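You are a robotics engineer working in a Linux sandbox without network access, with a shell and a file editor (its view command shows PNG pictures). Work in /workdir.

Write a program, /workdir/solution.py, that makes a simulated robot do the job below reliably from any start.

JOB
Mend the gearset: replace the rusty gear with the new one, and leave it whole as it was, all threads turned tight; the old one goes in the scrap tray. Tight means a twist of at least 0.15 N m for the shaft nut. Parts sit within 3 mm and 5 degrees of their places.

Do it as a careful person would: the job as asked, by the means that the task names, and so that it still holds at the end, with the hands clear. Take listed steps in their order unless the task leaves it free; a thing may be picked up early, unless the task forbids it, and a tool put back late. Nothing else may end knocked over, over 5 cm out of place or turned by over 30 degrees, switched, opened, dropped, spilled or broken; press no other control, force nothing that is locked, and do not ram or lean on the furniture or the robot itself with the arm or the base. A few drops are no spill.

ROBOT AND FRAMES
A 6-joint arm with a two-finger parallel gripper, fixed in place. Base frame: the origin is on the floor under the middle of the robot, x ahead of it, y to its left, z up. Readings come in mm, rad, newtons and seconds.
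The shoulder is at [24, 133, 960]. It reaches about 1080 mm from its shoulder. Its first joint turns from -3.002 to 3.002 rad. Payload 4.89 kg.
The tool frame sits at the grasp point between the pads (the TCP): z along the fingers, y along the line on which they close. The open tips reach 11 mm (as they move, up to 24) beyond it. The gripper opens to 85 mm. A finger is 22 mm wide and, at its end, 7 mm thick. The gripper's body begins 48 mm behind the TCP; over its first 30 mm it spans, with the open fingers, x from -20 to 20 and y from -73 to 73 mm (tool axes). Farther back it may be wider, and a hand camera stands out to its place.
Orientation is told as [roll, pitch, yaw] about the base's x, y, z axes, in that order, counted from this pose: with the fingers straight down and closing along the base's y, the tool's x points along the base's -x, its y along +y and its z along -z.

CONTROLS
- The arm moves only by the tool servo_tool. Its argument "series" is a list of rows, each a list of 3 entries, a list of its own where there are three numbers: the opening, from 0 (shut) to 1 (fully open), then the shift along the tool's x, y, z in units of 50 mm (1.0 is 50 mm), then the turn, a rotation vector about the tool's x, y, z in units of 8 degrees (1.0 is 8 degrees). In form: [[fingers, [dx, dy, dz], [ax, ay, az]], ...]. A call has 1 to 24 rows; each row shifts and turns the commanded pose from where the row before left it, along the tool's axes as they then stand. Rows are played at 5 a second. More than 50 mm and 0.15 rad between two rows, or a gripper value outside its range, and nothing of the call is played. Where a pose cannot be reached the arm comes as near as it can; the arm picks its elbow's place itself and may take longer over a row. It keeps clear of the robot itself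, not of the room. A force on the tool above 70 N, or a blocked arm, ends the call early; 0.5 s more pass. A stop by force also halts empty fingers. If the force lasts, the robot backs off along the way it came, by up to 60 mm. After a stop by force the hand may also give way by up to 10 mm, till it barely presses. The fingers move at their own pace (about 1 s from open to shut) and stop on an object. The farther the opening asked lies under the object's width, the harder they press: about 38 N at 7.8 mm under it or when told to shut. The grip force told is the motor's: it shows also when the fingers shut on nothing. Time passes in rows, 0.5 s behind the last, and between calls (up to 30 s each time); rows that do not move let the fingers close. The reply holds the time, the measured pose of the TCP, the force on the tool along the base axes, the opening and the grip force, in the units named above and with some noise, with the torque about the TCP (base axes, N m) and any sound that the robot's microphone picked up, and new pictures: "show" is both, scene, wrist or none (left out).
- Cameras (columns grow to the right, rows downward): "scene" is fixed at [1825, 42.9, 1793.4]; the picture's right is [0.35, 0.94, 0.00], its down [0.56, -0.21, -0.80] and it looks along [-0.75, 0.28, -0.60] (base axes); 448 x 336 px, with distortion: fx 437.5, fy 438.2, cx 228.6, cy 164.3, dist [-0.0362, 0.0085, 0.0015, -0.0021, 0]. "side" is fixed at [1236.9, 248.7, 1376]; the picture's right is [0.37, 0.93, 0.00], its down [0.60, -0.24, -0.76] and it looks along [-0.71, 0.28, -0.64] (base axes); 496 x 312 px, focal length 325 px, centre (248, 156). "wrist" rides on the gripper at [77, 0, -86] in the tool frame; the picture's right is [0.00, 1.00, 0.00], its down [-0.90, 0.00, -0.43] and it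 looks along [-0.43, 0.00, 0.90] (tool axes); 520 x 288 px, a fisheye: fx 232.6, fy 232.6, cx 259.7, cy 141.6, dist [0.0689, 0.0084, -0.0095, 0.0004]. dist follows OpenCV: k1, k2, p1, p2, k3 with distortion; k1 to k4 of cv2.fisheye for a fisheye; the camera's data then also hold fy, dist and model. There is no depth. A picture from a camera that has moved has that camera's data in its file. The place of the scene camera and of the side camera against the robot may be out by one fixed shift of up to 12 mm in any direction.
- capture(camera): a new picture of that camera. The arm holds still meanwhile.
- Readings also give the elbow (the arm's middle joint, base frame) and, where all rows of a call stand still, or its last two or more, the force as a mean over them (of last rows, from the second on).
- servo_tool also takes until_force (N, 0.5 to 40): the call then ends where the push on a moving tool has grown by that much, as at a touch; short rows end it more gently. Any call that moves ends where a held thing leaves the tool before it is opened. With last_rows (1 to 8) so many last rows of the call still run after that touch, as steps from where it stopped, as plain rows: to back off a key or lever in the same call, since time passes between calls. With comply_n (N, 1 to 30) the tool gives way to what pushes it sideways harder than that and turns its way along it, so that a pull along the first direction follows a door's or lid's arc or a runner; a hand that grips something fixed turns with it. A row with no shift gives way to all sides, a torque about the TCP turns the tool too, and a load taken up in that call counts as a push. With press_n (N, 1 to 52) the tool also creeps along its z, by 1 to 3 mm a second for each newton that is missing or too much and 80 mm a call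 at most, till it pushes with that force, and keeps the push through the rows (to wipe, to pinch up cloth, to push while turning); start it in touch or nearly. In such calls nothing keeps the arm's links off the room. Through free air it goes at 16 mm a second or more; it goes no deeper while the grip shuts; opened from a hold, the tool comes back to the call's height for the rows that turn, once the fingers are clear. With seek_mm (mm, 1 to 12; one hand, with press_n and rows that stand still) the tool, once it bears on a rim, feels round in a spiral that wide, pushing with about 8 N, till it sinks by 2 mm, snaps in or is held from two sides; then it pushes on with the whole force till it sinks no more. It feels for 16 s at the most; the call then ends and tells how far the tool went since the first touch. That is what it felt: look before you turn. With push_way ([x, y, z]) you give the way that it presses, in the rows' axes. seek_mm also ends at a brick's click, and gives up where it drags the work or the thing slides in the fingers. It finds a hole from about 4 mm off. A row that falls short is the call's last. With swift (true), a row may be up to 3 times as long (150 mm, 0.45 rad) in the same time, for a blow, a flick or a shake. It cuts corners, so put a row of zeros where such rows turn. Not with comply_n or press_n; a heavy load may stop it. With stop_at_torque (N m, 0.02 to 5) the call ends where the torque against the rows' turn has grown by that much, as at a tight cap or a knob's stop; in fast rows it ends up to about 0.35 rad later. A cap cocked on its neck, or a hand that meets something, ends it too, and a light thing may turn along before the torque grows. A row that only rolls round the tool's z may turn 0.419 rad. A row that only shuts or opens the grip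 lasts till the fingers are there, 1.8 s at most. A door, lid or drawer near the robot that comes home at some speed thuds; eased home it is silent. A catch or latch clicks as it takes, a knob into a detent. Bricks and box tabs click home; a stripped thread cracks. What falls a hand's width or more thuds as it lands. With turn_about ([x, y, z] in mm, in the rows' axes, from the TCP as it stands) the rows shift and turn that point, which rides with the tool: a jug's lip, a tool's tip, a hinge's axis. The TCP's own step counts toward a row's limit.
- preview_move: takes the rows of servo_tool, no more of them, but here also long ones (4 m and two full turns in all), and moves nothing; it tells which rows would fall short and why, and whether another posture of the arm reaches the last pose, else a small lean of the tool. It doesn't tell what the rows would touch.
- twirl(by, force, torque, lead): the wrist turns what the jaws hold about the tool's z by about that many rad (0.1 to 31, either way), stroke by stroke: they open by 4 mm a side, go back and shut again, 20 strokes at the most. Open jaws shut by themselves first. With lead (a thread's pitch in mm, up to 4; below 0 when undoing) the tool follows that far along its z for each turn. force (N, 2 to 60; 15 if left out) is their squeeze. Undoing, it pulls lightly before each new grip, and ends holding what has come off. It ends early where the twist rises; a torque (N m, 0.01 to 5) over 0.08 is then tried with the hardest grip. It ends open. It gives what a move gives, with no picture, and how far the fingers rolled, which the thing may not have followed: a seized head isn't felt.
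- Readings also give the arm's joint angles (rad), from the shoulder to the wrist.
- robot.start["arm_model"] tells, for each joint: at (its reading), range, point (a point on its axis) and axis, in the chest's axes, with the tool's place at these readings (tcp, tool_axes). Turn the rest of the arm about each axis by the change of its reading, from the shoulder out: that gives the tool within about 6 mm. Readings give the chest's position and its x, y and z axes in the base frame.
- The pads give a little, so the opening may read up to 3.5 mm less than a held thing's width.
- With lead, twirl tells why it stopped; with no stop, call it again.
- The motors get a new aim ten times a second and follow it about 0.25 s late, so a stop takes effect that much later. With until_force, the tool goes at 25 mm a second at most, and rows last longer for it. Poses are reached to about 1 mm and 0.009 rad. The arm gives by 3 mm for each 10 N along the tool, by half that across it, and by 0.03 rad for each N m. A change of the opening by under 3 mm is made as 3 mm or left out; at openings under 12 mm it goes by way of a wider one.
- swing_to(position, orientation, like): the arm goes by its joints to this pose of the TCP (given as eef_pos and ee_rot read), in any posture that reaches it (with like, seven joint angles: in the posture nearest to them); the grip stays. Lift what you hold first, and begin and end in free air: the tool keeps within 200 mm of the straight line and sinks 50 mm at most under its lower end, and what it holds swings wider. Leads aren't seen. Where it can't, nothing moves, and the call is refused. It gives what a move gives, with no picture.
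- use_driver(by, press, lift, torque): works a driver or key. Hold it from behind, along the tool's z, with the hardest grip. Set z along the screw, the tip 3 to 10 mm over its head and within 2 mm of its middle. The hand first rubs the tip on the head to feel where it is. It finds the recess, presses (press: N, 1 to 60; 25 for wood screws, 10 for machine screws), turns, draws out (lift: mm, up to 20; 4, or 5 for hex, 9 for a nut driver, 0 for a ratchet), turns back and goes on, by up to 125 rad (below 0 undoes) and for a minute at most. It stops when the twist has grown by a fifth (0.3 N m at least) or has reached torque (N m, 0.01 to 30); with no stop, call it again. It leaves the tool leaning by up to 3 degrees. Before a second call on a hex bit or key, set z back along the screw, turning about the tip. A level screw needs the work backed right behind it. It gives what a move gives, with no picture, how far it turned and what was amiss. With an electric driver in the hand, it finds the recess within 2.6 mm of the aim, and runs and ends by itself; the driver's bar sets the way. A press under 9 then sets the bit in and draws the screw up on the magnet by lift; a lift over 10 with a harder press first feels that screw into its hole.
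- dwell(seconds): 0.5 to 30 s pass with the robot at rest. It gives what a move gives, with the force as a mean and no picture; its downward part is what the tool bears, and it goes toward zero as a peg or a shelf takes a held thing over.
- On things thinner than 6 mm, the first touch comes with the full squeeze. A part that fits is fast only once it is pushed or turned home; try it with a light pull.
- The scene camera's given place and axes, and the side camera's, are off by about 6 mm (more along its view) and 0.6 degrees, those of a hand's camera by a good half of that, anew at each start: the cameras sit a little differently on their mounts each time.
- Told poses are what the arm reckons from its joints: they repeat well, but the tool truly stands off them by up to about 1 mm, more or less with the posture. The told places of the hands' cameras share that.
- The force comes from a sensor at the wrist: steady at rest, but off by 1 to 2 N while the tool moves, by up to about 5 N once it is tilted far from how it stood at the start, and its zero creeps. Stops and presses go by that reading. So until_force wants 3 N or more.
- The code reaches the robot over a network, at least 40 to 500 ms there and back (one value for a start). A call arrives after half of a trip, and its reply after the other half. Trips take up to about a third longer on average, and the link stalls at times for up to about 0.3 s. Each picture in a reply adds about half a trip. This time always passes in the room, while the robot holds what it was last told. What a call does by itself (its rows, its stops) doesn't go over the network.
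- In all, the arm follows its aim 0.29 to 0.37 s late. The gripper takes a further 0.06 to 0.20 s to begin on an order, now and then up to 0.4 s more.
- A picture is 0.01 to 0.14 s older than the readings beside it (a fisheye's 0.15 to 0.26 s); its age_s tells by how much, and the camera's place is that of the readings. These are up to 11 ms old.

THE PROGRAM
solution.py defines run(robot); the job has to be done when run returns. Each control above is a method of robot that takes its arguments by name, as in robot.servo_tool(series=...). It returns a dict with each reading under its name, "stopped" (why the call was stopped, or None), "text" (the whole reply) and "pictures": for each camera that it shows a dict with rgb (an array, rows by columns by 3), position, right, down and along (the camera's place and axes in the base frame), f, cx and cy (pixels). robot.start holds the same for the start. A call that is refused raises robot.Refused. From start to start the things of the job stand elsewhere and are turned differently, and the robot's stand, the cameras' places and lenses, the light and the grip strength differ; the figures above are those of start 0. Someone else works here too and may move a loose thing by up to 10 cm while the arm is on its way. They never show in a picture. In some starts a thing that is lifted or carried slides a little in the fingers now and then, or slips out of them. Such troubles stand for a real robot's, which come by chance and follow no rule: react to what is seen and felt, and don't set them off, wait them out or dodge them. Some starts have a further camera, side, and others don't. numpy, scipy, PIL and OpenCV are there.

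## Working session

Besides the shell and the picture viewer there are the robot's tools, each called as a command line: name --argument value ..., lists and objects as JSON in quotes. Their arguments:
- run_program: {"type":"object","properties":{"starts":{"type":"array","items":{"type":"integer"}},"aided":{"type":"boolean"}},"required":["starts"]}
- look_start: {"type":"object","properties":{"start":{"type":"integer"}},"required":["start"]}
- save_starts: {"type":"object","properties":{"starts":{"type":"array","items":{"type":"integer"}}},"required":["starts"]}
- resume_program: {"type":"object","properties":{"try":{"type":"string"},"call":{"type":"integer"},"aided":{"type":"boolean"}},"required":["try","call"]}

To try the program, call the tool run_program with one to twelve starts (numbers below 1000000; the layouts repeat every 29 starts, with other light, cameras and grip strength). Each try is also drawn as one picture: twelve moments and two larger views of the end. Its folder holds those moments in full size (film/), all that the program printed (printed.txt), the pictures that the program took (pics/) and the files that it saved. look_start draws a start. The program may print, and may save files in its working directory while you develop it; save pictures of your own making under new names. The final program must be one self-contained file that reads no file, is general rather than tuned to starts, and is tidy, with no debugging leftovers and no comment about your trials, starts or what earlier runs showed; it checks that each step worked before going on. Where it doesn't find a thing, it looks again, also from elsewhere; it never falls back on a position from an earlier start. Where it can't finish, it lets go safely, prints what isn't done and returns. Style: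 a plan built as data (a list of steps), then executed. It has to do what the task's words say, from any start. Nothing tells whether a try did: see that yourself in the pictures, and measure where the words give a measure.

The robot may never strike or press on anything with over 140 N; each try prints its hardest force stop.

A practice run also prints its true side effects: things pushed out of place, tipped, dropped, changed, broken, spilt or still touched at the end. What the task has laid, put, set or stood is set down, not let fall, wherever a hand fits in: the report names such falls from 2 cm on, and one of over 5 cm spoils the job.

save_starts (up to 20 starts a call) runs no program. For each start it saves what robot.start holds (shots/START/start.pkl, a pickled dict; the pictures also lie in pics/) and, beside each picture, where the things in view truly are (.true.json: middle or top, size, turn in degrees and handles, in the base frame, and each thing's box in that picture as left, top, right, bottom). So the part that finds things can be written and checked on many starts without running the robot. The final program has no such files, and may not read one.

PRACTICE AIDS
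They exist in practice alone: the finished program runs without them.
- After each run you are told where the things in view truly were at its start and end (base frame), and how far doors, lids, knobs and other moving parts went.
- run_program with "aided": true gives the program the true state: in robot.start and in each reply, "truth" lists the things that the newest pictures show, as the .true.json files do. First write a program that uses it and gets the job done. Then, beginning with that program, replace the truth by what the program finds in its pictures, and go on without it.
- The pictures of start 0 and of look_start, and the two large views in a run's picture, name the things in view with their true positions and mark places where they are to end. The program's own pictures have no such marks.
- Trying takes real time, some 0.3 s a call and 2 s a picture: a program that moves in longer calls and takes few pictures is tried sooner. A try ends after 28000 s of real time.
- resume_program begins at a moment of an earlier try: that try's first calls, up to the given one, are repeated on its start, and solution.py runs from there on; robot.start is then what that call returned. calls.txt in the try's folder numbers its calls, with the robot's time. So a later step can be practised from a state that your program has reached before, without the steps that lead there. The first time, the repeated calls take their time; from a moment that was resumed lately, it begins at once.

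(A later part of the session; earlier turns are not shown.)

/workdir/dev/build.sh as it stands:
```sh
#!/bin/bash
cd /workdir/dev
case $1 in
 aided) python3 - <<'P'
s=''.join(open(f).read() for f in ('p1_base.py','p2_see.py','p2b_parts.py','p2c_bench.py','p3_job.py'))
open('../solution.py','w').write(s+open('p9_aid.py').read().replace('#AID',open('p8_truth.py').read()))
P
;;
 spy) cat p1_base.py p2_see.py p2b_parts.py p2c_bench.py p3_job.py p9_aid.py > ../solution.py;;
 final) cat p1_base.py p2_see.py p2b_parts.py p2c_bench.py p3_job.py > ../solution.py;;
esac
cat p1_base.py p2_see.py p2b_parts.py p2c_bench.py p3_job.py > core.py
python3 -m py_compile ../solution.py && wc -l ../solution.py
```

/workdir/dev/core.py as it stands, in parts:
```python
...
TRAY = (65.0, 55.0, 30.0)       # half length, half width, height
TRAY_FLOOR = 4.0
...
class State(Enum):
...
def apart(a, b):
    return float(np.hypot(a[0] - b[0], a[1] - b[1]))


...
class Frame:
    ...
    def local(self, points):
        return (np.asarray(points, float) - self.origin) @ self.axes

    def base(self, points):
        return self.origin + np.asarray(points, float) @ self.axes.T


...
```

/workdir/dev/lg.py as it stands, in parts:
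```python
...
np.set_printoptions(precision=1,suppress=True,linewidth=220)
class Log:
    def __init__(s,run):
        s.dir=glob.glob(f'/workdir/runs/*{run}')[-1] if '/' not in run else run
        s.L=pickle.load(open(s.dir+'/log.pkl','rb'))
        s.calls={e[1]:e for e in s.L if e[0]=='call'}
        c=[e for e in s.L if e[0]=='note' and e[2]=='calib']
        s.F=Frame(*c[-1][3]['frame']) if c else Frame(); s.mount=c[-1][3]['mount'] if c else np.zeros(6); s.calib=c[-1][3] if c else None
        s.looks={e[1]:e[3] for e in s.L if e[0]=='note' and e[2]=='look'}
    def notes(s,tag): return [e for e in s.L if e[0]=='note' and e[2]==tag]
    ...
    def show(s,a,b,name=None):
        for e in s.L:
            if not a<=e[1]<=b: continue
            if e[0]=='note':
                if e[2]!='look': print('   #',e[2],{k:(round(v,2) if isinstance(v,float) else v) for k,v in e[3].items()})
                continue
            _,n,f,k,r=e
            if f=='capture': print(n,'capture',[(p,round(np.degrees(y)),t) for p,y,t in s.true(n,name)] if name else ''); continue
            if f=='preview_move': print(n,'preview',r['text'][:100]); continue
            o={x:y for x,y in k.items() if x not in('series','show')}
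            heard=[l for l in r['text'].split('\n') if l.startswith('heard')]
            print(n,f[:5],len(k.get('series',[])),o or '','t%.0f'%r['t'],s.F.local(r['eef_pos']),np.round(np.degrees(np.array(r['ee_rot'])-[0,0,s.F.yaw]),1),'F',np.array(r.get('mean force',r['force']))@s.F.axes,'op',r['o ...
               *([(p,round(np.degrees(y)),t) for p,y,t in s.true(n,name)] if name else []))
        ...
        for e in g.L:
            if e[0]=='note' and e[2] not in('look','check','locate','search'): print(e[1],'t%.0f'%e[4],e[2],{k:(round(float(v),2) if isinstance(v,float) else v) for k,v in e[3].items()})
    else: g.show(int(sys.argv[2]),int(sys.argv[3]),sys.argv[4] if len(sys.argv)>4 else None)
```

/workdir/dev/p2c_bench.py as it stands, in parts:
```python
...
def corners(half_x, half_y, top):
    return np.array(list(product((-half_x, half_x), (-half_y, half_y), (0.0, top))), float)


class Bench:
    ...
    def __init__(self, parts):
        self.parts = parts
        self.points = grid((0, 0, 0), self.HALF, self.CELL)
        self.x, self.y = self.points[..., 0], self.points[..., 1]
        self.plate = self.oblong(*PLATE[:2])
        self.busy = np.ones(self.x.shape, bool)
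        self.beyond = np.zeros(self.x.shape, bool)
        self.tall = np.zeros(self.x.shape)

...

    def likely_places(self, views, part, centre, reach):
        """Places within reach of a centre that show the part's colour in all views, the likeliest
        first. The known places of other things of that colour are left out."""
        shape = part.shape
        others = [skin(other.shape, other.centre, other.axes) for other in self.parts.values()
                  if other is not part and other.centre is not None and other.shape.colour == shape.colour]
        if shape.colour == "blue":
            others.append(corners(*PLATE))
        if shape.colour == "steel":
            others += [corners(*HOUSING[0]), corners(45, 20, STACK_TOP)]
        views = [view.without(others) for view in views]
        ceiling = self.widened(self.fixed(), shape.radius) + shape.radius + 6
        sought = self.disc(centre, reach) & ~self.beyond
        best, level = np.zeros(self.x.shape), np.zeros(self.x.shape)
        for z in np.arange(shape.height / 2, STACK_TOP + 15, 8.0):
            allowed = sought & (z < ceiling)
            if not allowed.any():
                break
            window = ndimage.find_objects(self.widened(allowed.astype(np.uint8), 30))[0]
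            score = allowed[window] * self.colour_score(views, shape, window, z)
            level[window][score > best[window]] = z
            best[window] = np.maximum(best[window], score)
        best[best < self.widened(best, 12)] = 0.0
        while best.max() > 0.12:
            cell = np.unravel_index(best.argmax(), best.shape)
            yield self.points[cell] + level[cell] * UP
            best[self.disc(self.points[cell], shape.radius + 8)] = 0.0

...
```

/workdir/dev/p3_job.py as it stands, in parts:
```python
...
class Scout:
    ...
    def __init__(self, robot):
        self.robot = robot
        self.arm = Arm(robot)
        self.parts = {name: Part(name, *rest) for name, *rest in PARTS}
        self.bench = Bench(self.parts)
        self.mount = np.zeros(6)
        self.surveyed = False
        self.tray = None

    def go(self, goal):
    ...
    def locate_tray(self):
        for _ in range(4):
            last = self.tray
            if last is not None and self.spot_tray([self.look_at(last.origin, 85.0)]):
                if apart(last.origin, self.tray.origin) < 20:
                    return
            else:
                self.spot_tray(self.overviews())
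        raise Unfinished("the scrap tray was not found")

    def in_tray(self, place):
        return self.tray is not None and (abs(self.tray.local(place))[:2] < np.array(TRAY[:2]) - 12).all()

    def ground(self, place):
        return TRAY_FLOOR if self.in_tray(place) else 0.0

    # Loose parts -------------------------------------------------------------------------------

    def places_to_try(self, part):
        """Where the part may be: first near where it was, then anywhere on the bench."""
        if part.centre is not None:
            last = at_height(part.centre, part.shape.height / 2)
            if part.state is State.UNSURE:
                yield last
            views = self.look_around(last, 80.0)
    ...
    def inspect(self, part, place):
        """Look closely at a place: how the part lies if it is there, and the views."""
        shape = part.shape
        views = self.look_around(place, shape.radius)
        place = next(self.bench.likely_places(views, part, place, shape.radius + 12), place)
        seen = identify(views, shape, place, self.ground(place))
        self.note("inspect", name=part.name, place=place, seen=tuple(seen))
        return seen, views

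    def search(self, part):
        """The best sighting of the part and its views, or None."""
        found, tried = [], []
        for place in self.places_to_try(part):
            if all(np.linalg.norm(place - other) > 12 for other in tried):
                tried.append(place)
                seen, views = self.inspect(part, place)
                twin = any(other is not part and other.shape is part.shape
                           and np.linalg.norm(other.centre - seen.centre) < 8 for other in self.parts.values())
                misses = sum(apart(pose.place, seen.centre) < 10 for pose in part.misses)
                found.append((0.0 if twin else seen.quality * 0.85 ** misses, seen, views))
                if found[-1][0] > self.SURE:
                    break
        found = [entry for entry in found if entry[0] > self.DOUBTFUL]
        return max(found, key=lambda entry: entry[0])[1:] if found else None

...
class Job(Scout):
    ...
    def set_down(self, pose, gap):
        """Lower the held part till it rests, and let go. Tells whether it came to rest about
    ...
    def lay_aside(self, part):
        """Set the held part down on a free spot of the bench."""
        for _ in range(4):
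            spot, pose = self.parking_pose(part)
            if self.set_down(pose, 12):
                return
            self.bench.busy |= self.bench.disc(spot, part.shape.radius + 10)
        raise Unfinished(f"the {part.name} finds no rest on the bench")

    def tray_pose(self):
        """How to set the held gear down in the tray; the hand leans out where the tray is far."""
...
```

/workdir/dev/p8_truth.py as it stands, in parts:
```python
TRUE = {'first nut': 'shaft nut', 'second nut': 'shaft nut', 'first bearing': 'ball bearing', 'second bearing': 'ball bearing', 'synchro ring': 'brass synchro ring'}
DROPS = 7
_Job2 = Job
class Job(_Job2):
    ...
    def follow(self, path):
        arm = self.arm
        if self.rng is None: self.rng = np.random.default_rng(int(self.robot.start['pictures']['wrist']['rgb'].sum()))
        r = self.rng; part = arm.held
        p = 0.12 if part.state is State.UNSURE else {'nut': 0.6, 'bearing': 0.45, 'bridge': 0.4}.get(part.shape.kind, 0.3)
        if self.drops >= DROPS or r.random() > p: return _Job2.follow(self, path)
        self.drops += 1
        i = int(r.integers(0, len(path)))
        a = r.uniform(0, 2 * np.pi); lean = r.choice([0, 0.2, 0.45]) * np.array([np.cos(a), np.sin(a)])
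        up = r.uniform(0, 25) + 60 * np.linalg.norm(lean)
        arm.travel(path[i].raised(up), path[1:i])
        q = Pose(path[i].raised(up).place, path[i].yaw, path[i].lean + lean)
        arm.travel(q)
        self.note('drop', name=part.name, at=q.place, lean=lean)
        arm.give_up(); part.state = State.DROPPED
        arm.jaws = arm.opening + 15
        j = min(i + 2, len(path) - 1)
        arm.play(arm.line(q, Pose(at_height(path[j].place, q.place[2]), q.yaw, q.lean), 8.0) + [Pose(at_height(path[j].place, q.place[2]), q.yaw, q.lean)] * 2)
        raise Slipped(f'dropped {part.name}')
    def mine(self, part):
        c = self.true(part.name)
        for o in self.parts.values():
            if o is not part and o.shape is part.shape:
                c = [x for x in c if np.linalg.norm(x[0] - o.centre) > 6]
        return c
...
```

View /workdir/runs/017_start56/film.png

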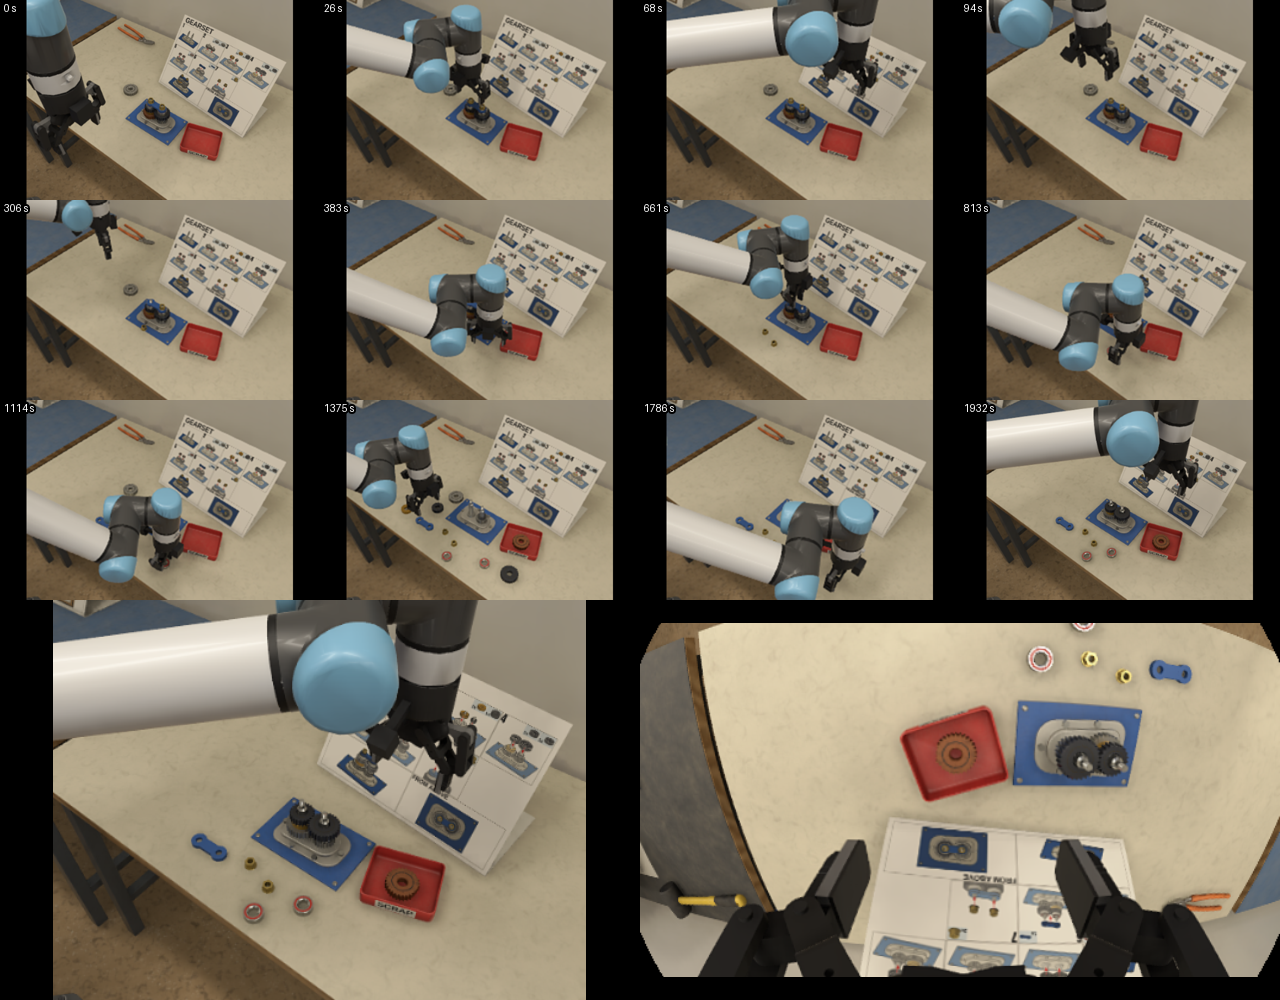

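```bash
cd /workdir/dev; python3 - <<'E'
s=open('lg.py').read()
s=s.replace("class Log:",'''def short(k,v):
    if k=='seen': return '%s tilt%.0f q%.2f'%(v[0],np.degrees(np.arccos(np.clip(v[1][2,2],-1,1))),v[2])
    if k=='pose': return '%s yaw%.0f lean%s'%(v['place'],np.degrees(v['yaw']),np.degrees(v['lean']).round())
    if k=='axes': return 'bore%s'%(v[:,2].round(2)*10)
    return '%.2f'%v if isinstance(v,float) else str(v)[:90]
def fmt(e): return '%d t%.0f %s '%(e[1],e[4] or 0,e[2])+' '.join(k+'='+short(k,v) for k,v in e[3].items())
class Log:''')
s=s.replace("print('   #',e[2],{k:(round(v,2) if isinstance(v,float) else v) for k,v in e[3].items()})","print('   #',fmt(e))")
s=s.replace("print(e[1],'t%.0f'%e[4],e[2],{k:(round(float(v),2) if isinstance(v,float) else v) for k,v in e[3].items()})","print(fmt(e))")
open('lg.py','w').write(s)
E
python3 lg.py 017_start56 | awk '$1>=520' | grep -v located | cut -c1-170; echo; python3 lg.py 017_start57 | awk '$1>=95' | grep -v located| cut -c1-170
```

```text
521 t1265 glance name=synchro ring place=[-249.8 -121.9    0. ] seen=[-249.5 -121.3    6. ] tilt0 q0.59
521 t1265 step action=scrap name=rusty gear
525 t1271 tray score=0.92 place=[187.7  10.5  15. ] yaw=0.31
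525 t1271 grasp name=rusty gear pose=[-25.    0.   53.2] yaw0 lean[0. 0.] width=56.70
538 t1303 down name=rusty gear touched=True short=0.60 pose=[187.7  10.4  32.2] yaw108 lean[ 0. -0.]
543 t1310 tray score=0.80 place=[186.1  13.6  15. ] yaw=0.31
546 t1313 glance name=rusty gear place=[187.7  10.5   4. ] seen=[186.7  11.1  12. ] tilt0 q0.43
546 t1313 step action=put_on name=new gear
550 t1319 glance name=new gear place=[-181.3   60.2    0. ] seen=[-181.3   59.6    8. ] tilt0 q0.40
551 t1319 grasp name=new gear pose=[-181.3   59.6   28.3] yaw-5 lean[0. 0.] width=56.30
560 t1342 drop name=new gear at=[-136.6   42.5   79. ] lean=[-0. -0.]
561 t1344 trouble text=dropped new gear name=new gear
584 t1375 inspect name=new gear place=[-140.   42.    8.] seen=[-136.3   41.7    8. ] tilt0 q0.34
585 t1375 grasp name=new gear pose=[-136.3   41.7   28.3] yaw0 lean[-0.  0.] width=56.30
596 t1401 down name=new gear touched=True short=0.60 pose=[-251.9  -25.9   28.3] yaw0 lean[-0.  0.]
609 t1421 inspect name=new gear place=[-250.  -24.    8.] seen=[-250.4  -24.9    8. ] tilt0 q0.33
610 t1421 grasp name=new gear pose=[-250.4  -24.9   28.3] yaw-4 lean[0. 0.] width=56.30
624 t1460 short name=new gear short=0.11
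629 t1470 top name=new gear short=0.19
630 t1472 step action=put_on name=synchro ring
633 t1475 glance name=synchro ring place=[-249.5 -121.3    0. ] seen=[-249.2 -121.4    6. ] tilt0 q0.60
634 t1475 grasp name=synchro ring pose=[-249.2 -121.4   24.9] yaw0 lean[-0.  0.] width=42.00
647 t1509 short name=synchro ring short=0.30
652 t1519 top name=synchro ring short=0.09
653 t1521 step action=put_on name=large black gear
656 t1525 glance name=large black gear place=[ 217.8 -114.2    0. ] seen=[ 218.2 -114.7    8. ] tilt0 q0.30
657 t1525 grasp name=large black gear pose=[ 218.2 -114.7   22.6] yaw0 lean[-0.  0.] width=55.00
669 t1555 short name=large black gear short=-0.60
674 t1565 top name=large black gear short=0.09
675 t1567 step action=put_on name=small black gear
678 t1570 glance name=small black gear place=[-157.3  -45.6    0. ] seen=[-156.7  -46.6    8. ] tilt0 q0.39
679 t1570 grasp name=small black gear pose=[-156.7  -46.6   24.7] yaw18 lean[-0.  0.] width=43.00
691 t1599 short name=small black gear short=0.28
696 t1609 top name=small black gear short=0.09
697 t1610 step action=put_on name=second bearing
700 t1614 glance name=second bearing place=[ 132.1 -129.4    0. ] seen=[ 132.  -129.1    6. ] tilt0 q0.45
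701 t1614 grasp name=second bearing pose=[ 132.  -129.1   25.7] yaw0 lean[-0.  0.] width=35.00
710 t1636 drop name=second bearing at=[ 32.6  -9.2 152.2] lean=[0.2 0. ]
711 t1638 trouble text=dropped second bearing name=second bearing
733 t1674 inspect name=second bearing place=[154. -42.  22.] seen=[146.1 -35.9  33.5] tilt51 q0.18
745 t1692 inspect name=second bearing place=[130.  34.  22.] seen=[128.9  46.6  20.9] tilt80 q0.15
758 t1714 inspect name=second bearing place=[166.  50.  22.] seen=[166.9  48.2  33.9] tilt42 q0.12
770 t1732 inspect name=second bearing place=[26.  2. 78.] seen=[26.3  0.8 78.7] tilt11 q0.19
790 t1755 fullsearch name=second bearing
801 t1774 inspect name=second bearing place=[150. -38.  22.] seen=[141.8 -45.4  21.6] tilt90 q0.13
813 t1792 inspect name=second bearing place=[246. -12.  22.] seen=[243.8 -21.1  27.3] tilt67 q0.17
825 t1810 inspect name=second bearing place=[246. -10.  22.] seen=[242.7 -22.5  21.6] tilt90 q0.17
837 t1827 inspect name=second bearing place=[144. -26.  14.] seen=[132.7 -36.5  19.7] tilt62 q0.16
838 t1827 grasp name=second bearing pose=[26.3  0.8 96.4] yaw-48 lean[0. 0.] width=35.00
850 t1855 down name=second bearing touched=True short=-0.50 pose=[  72.  -124.1   26.8] yaw0 lean[-0.  0.]
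863 t1875 inspect name=second bearing place=[  72.2 -123.9    6. ] seen=[  73.3 -123.5    6. ] tilt0 q0.41
885 t1908 inspect name=second bearing place=[  16. -184.   14.] seen=[  15.6 -184.6    6. ] tilt0 q0.41

99 t500 drop name=second nut at=[ 56.  -99.5  94. ] lean=[0.2 0.1]
100 t501 trouble text=dropped second nut name=second nut
123 t534 inspect name=second nut place=[ 22.  -86.    6.5] seen=[ 23.6 -87.3   9.6] tilt105 q0.48
124 t534 grasp name=second nut pose=[ 28.4 -89.4  29. ] yaw156 lean[ 6. 14.] width=19.60
135 t562 down name=second nut touched=True short=0.76 pose=[ -75.  -105.2   25. ] yaw135 lean[-35. -36.]
148 t584 inspect name=second nut place=[ -66.  -116.     6.5] seen=[ -66.8 -115.6    6.5] tilt0 q0.47
148 t584 step action=lay_out name=bridge plate
152 t591 grasp name=bridge plate pose=[  0.    0.  107.2] yaw0 lean[0. 0.] width=22.00
163 t614 down name=bridge plate touched=True short=0.02 pose=[  86.2 -118.1   26.3] yaw0 lean[-0.  0.]
168 t621 glance name=bridge plate place=[  86.1 -118.1    0. ] seen=[  86.2 -118.3    4.5] tilt0 q0.66
168 t621 step action=lay_out name=first bearing
172 t627 grasp name=first bearing pose=[-25.    0.   94.7] yaw0 lean[0. 0.] width=35.00
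181 t646 bound name=first bearing before=94.20 after=97.70 aside=[-0.  0.  0.] force=[ 0.2  0.1 -2.5]
185 t655 bound name=first bearing before=99.30 after=102.00 aside=[0.1 0.2 0.3] force=[ 0.2  0.2 -1. ]
192 t671 down name=first bearing touched=True short=-0.60 pose=[-136.  -106.1   25.7] yaw0 lean[-0.  0.]
197 t677 glance name=first bearing place=[-136.1 -105.8    0. ] seen=[-135.4 -104.7    6. ] tilt0 q0.45
197 t677 step action=lay_out name=second bearing
201 t684 grasp name=second bearing pose=[25.   0.  94.7] yaw0 lean[0. 0.] width=35.00
211 t704 bound name=second bearing before=94.70 after=98.30 aside=[-0. -0. -0.] force=[ 0.2  0.2 -0.8]
215 t714 bound name=second bearing before=99.40 after=102.40 aside=[-0.  -0.   0.2] force=[-0.   0.2 -0.9]
220 t723 drop name=second bearing at=[-15.8 -22.2 173.3] lean=[-0.2  0.1]
221 t725 trouble text=dropped second bearing name=second bearing
242 t755 inspect name=second bearing place=[ -6. -16.  30.] seen=[-24.3 -16.7  18.7] tilt60 q0.09
254 t777 inspect name=second bearing place=[-17.1 -25.9   6. ] seen=[-31.  -20.7  31.4] tilt91 q0.08
273 t798 fullsearch name=second bearing
286 t827 inspect name=second bearing place=[296. -38.  22.] seen=[302.1 -48.7  31.7] tilt49 q0.21
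299 t848 inspect name=second bearing place=[198. -54.   6.] seen=[198.8 -42.   12.9] tilt83 q0.13
312 t872 inspect name=second bearing place=[ 306. -122.   22.] seen=[ 307.3 -116.8   35.4] tilt50 q0.18
324 t890 inspect name=second bearing place=[ 204. -130.   14.] seen=[ 201.5 -126.7    1.2] tilt56 q0.17
337 t915 inspect name=second bearing place=[298. -40.  22.] seen=[289.7 -40.2  33. ] tilt45 q0.17
```

```bash
cd /workdir/dev; python3 - <<'E'
def rep(a,b,cnt=1):
    global s
    assert s.count(a)==cnt,(a,s.count(a))
    s=s.replace(a,b)
s=open('p2c_bench.py').read()
rep('''        if shape.colour == "steel":
            others +=''','''        if shape.colour == "red" and self.tray is not None:
            others.append(self.tray.base(corners(TRAY[0] + 8, TRAY[1] + 8, TRAY[2])))
        if shape.colour == "steel":
            others +=''')
rep('''        self.parts = parts
''','''        self.parts = parts
        self.tray = None
''')
rep('''    def likely_places(''','''    def in_tray(self, place):
        return self.tray is not None and (abs(self.tray.local(place))[:2] < np.array(TRAY[:2]) - 12).all()

    def ground(self, place):
        return TRAY_FLOOR if self.in_tray(place) else 0.0

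    def likely_places(''')
open('p2c_bench.py','w').write(s)
s=open('p3_job.py').read()
i=s.index("    def in_tray(self"); j=s.index("    # Loose parts")
s=s[:i]+s[j:]
rep("        self.tray = None\n","")
s=s.replace("self.tray =","self.bench.tray =").replace("self.tray.","self.bench.tray.").replace("self.tray\n","self.bench.tray\n").replace("self.in_tray","self.bench.in_tray").replace("self.ground(","self.bench.ground(")
rep("twin = any(other is not part and other.shape is part.shape\n","twin = any(other is not part and other.shape is part.shape and other.centre is not None\n")
rep('''            if self.set_down(pose, 12):
                return
''','''            if self.set_down(pose, 12):
                for other in self.parts.values():
                    if other is not part and other.centre is not None and apart(other.centre, spot) < 20:
                        other.state, other.centre = State.UNSURE, None
                return
''')
open('p3_job.py','w').write(s)
s=open('p8_truth.py').read()
rep("up = r.uniform(0, 25) + 60 *","up = r.uniform(0, 8) + 40 *")
rep("o.shape is part.shape:","o.shape is part.shape and o.centre is not None:")
rep("DROPS = 7","DROPS = 8")
open('p8_truth.py','w').write(s)
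E
grep -n "tray" p3_job.py; ./build.sh aided
```

```text
110:        """Find the gearset, the bench's bounds, the scrap tray and the new gear."""
134:        self.spot_tray(views)
189:    # The tray ----------------------------------------------------------------------------------
191:    def spot_tray(self, views):
192:        score, place, yaw = max((find_tray(view, view.place, (330, 330)) for view in views), key=lambda found: found[0])
193:        self.note("tray", score=score, place=place, yaw=yaw)
195:            self.bench.tray = Frame(at_height(place, 0.0), yaw)
198:    def locate_tray(self):
200:            last = self.bench.tray
201:            if last is not None and self.spot_tray([self.look_at(last.origin, 85.0)]):
202:                if apart(last.origin, self.bench.tray.origin) < 20:
205:                self.spot_tray(self.overviews())
206:        raise Unfinished("the scrap tray was not found")
513:    def tray_pose(self):
514:        """How to set the held gear down in the tray; the hand leans out where the tray is far."""
515:        arm, tray = self.arm, self.bench.tray
516:        room_of = self.bench.clearance(self.bench.disc(tray.origin, 100))
518:        outward = arm.outward(tray.origin)
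521:            pose = self.resting_pose(at_height(tray.origin, TRAY_FLOOR), tray.yaw + QUARTER * turn,
529:        raise Unfinished("the scrap tray is out of reach")
600:            self.locate_tray()
603:                if self.bench.in_tray(part.centre) and part.centre[2] < TRAY[2] - 5:
608:            if not self.set_down(self.tray_pose(), 6):
610:        raise Trouble(f"the {part.name} did not get into the tray")
1797 ../solution.py
```

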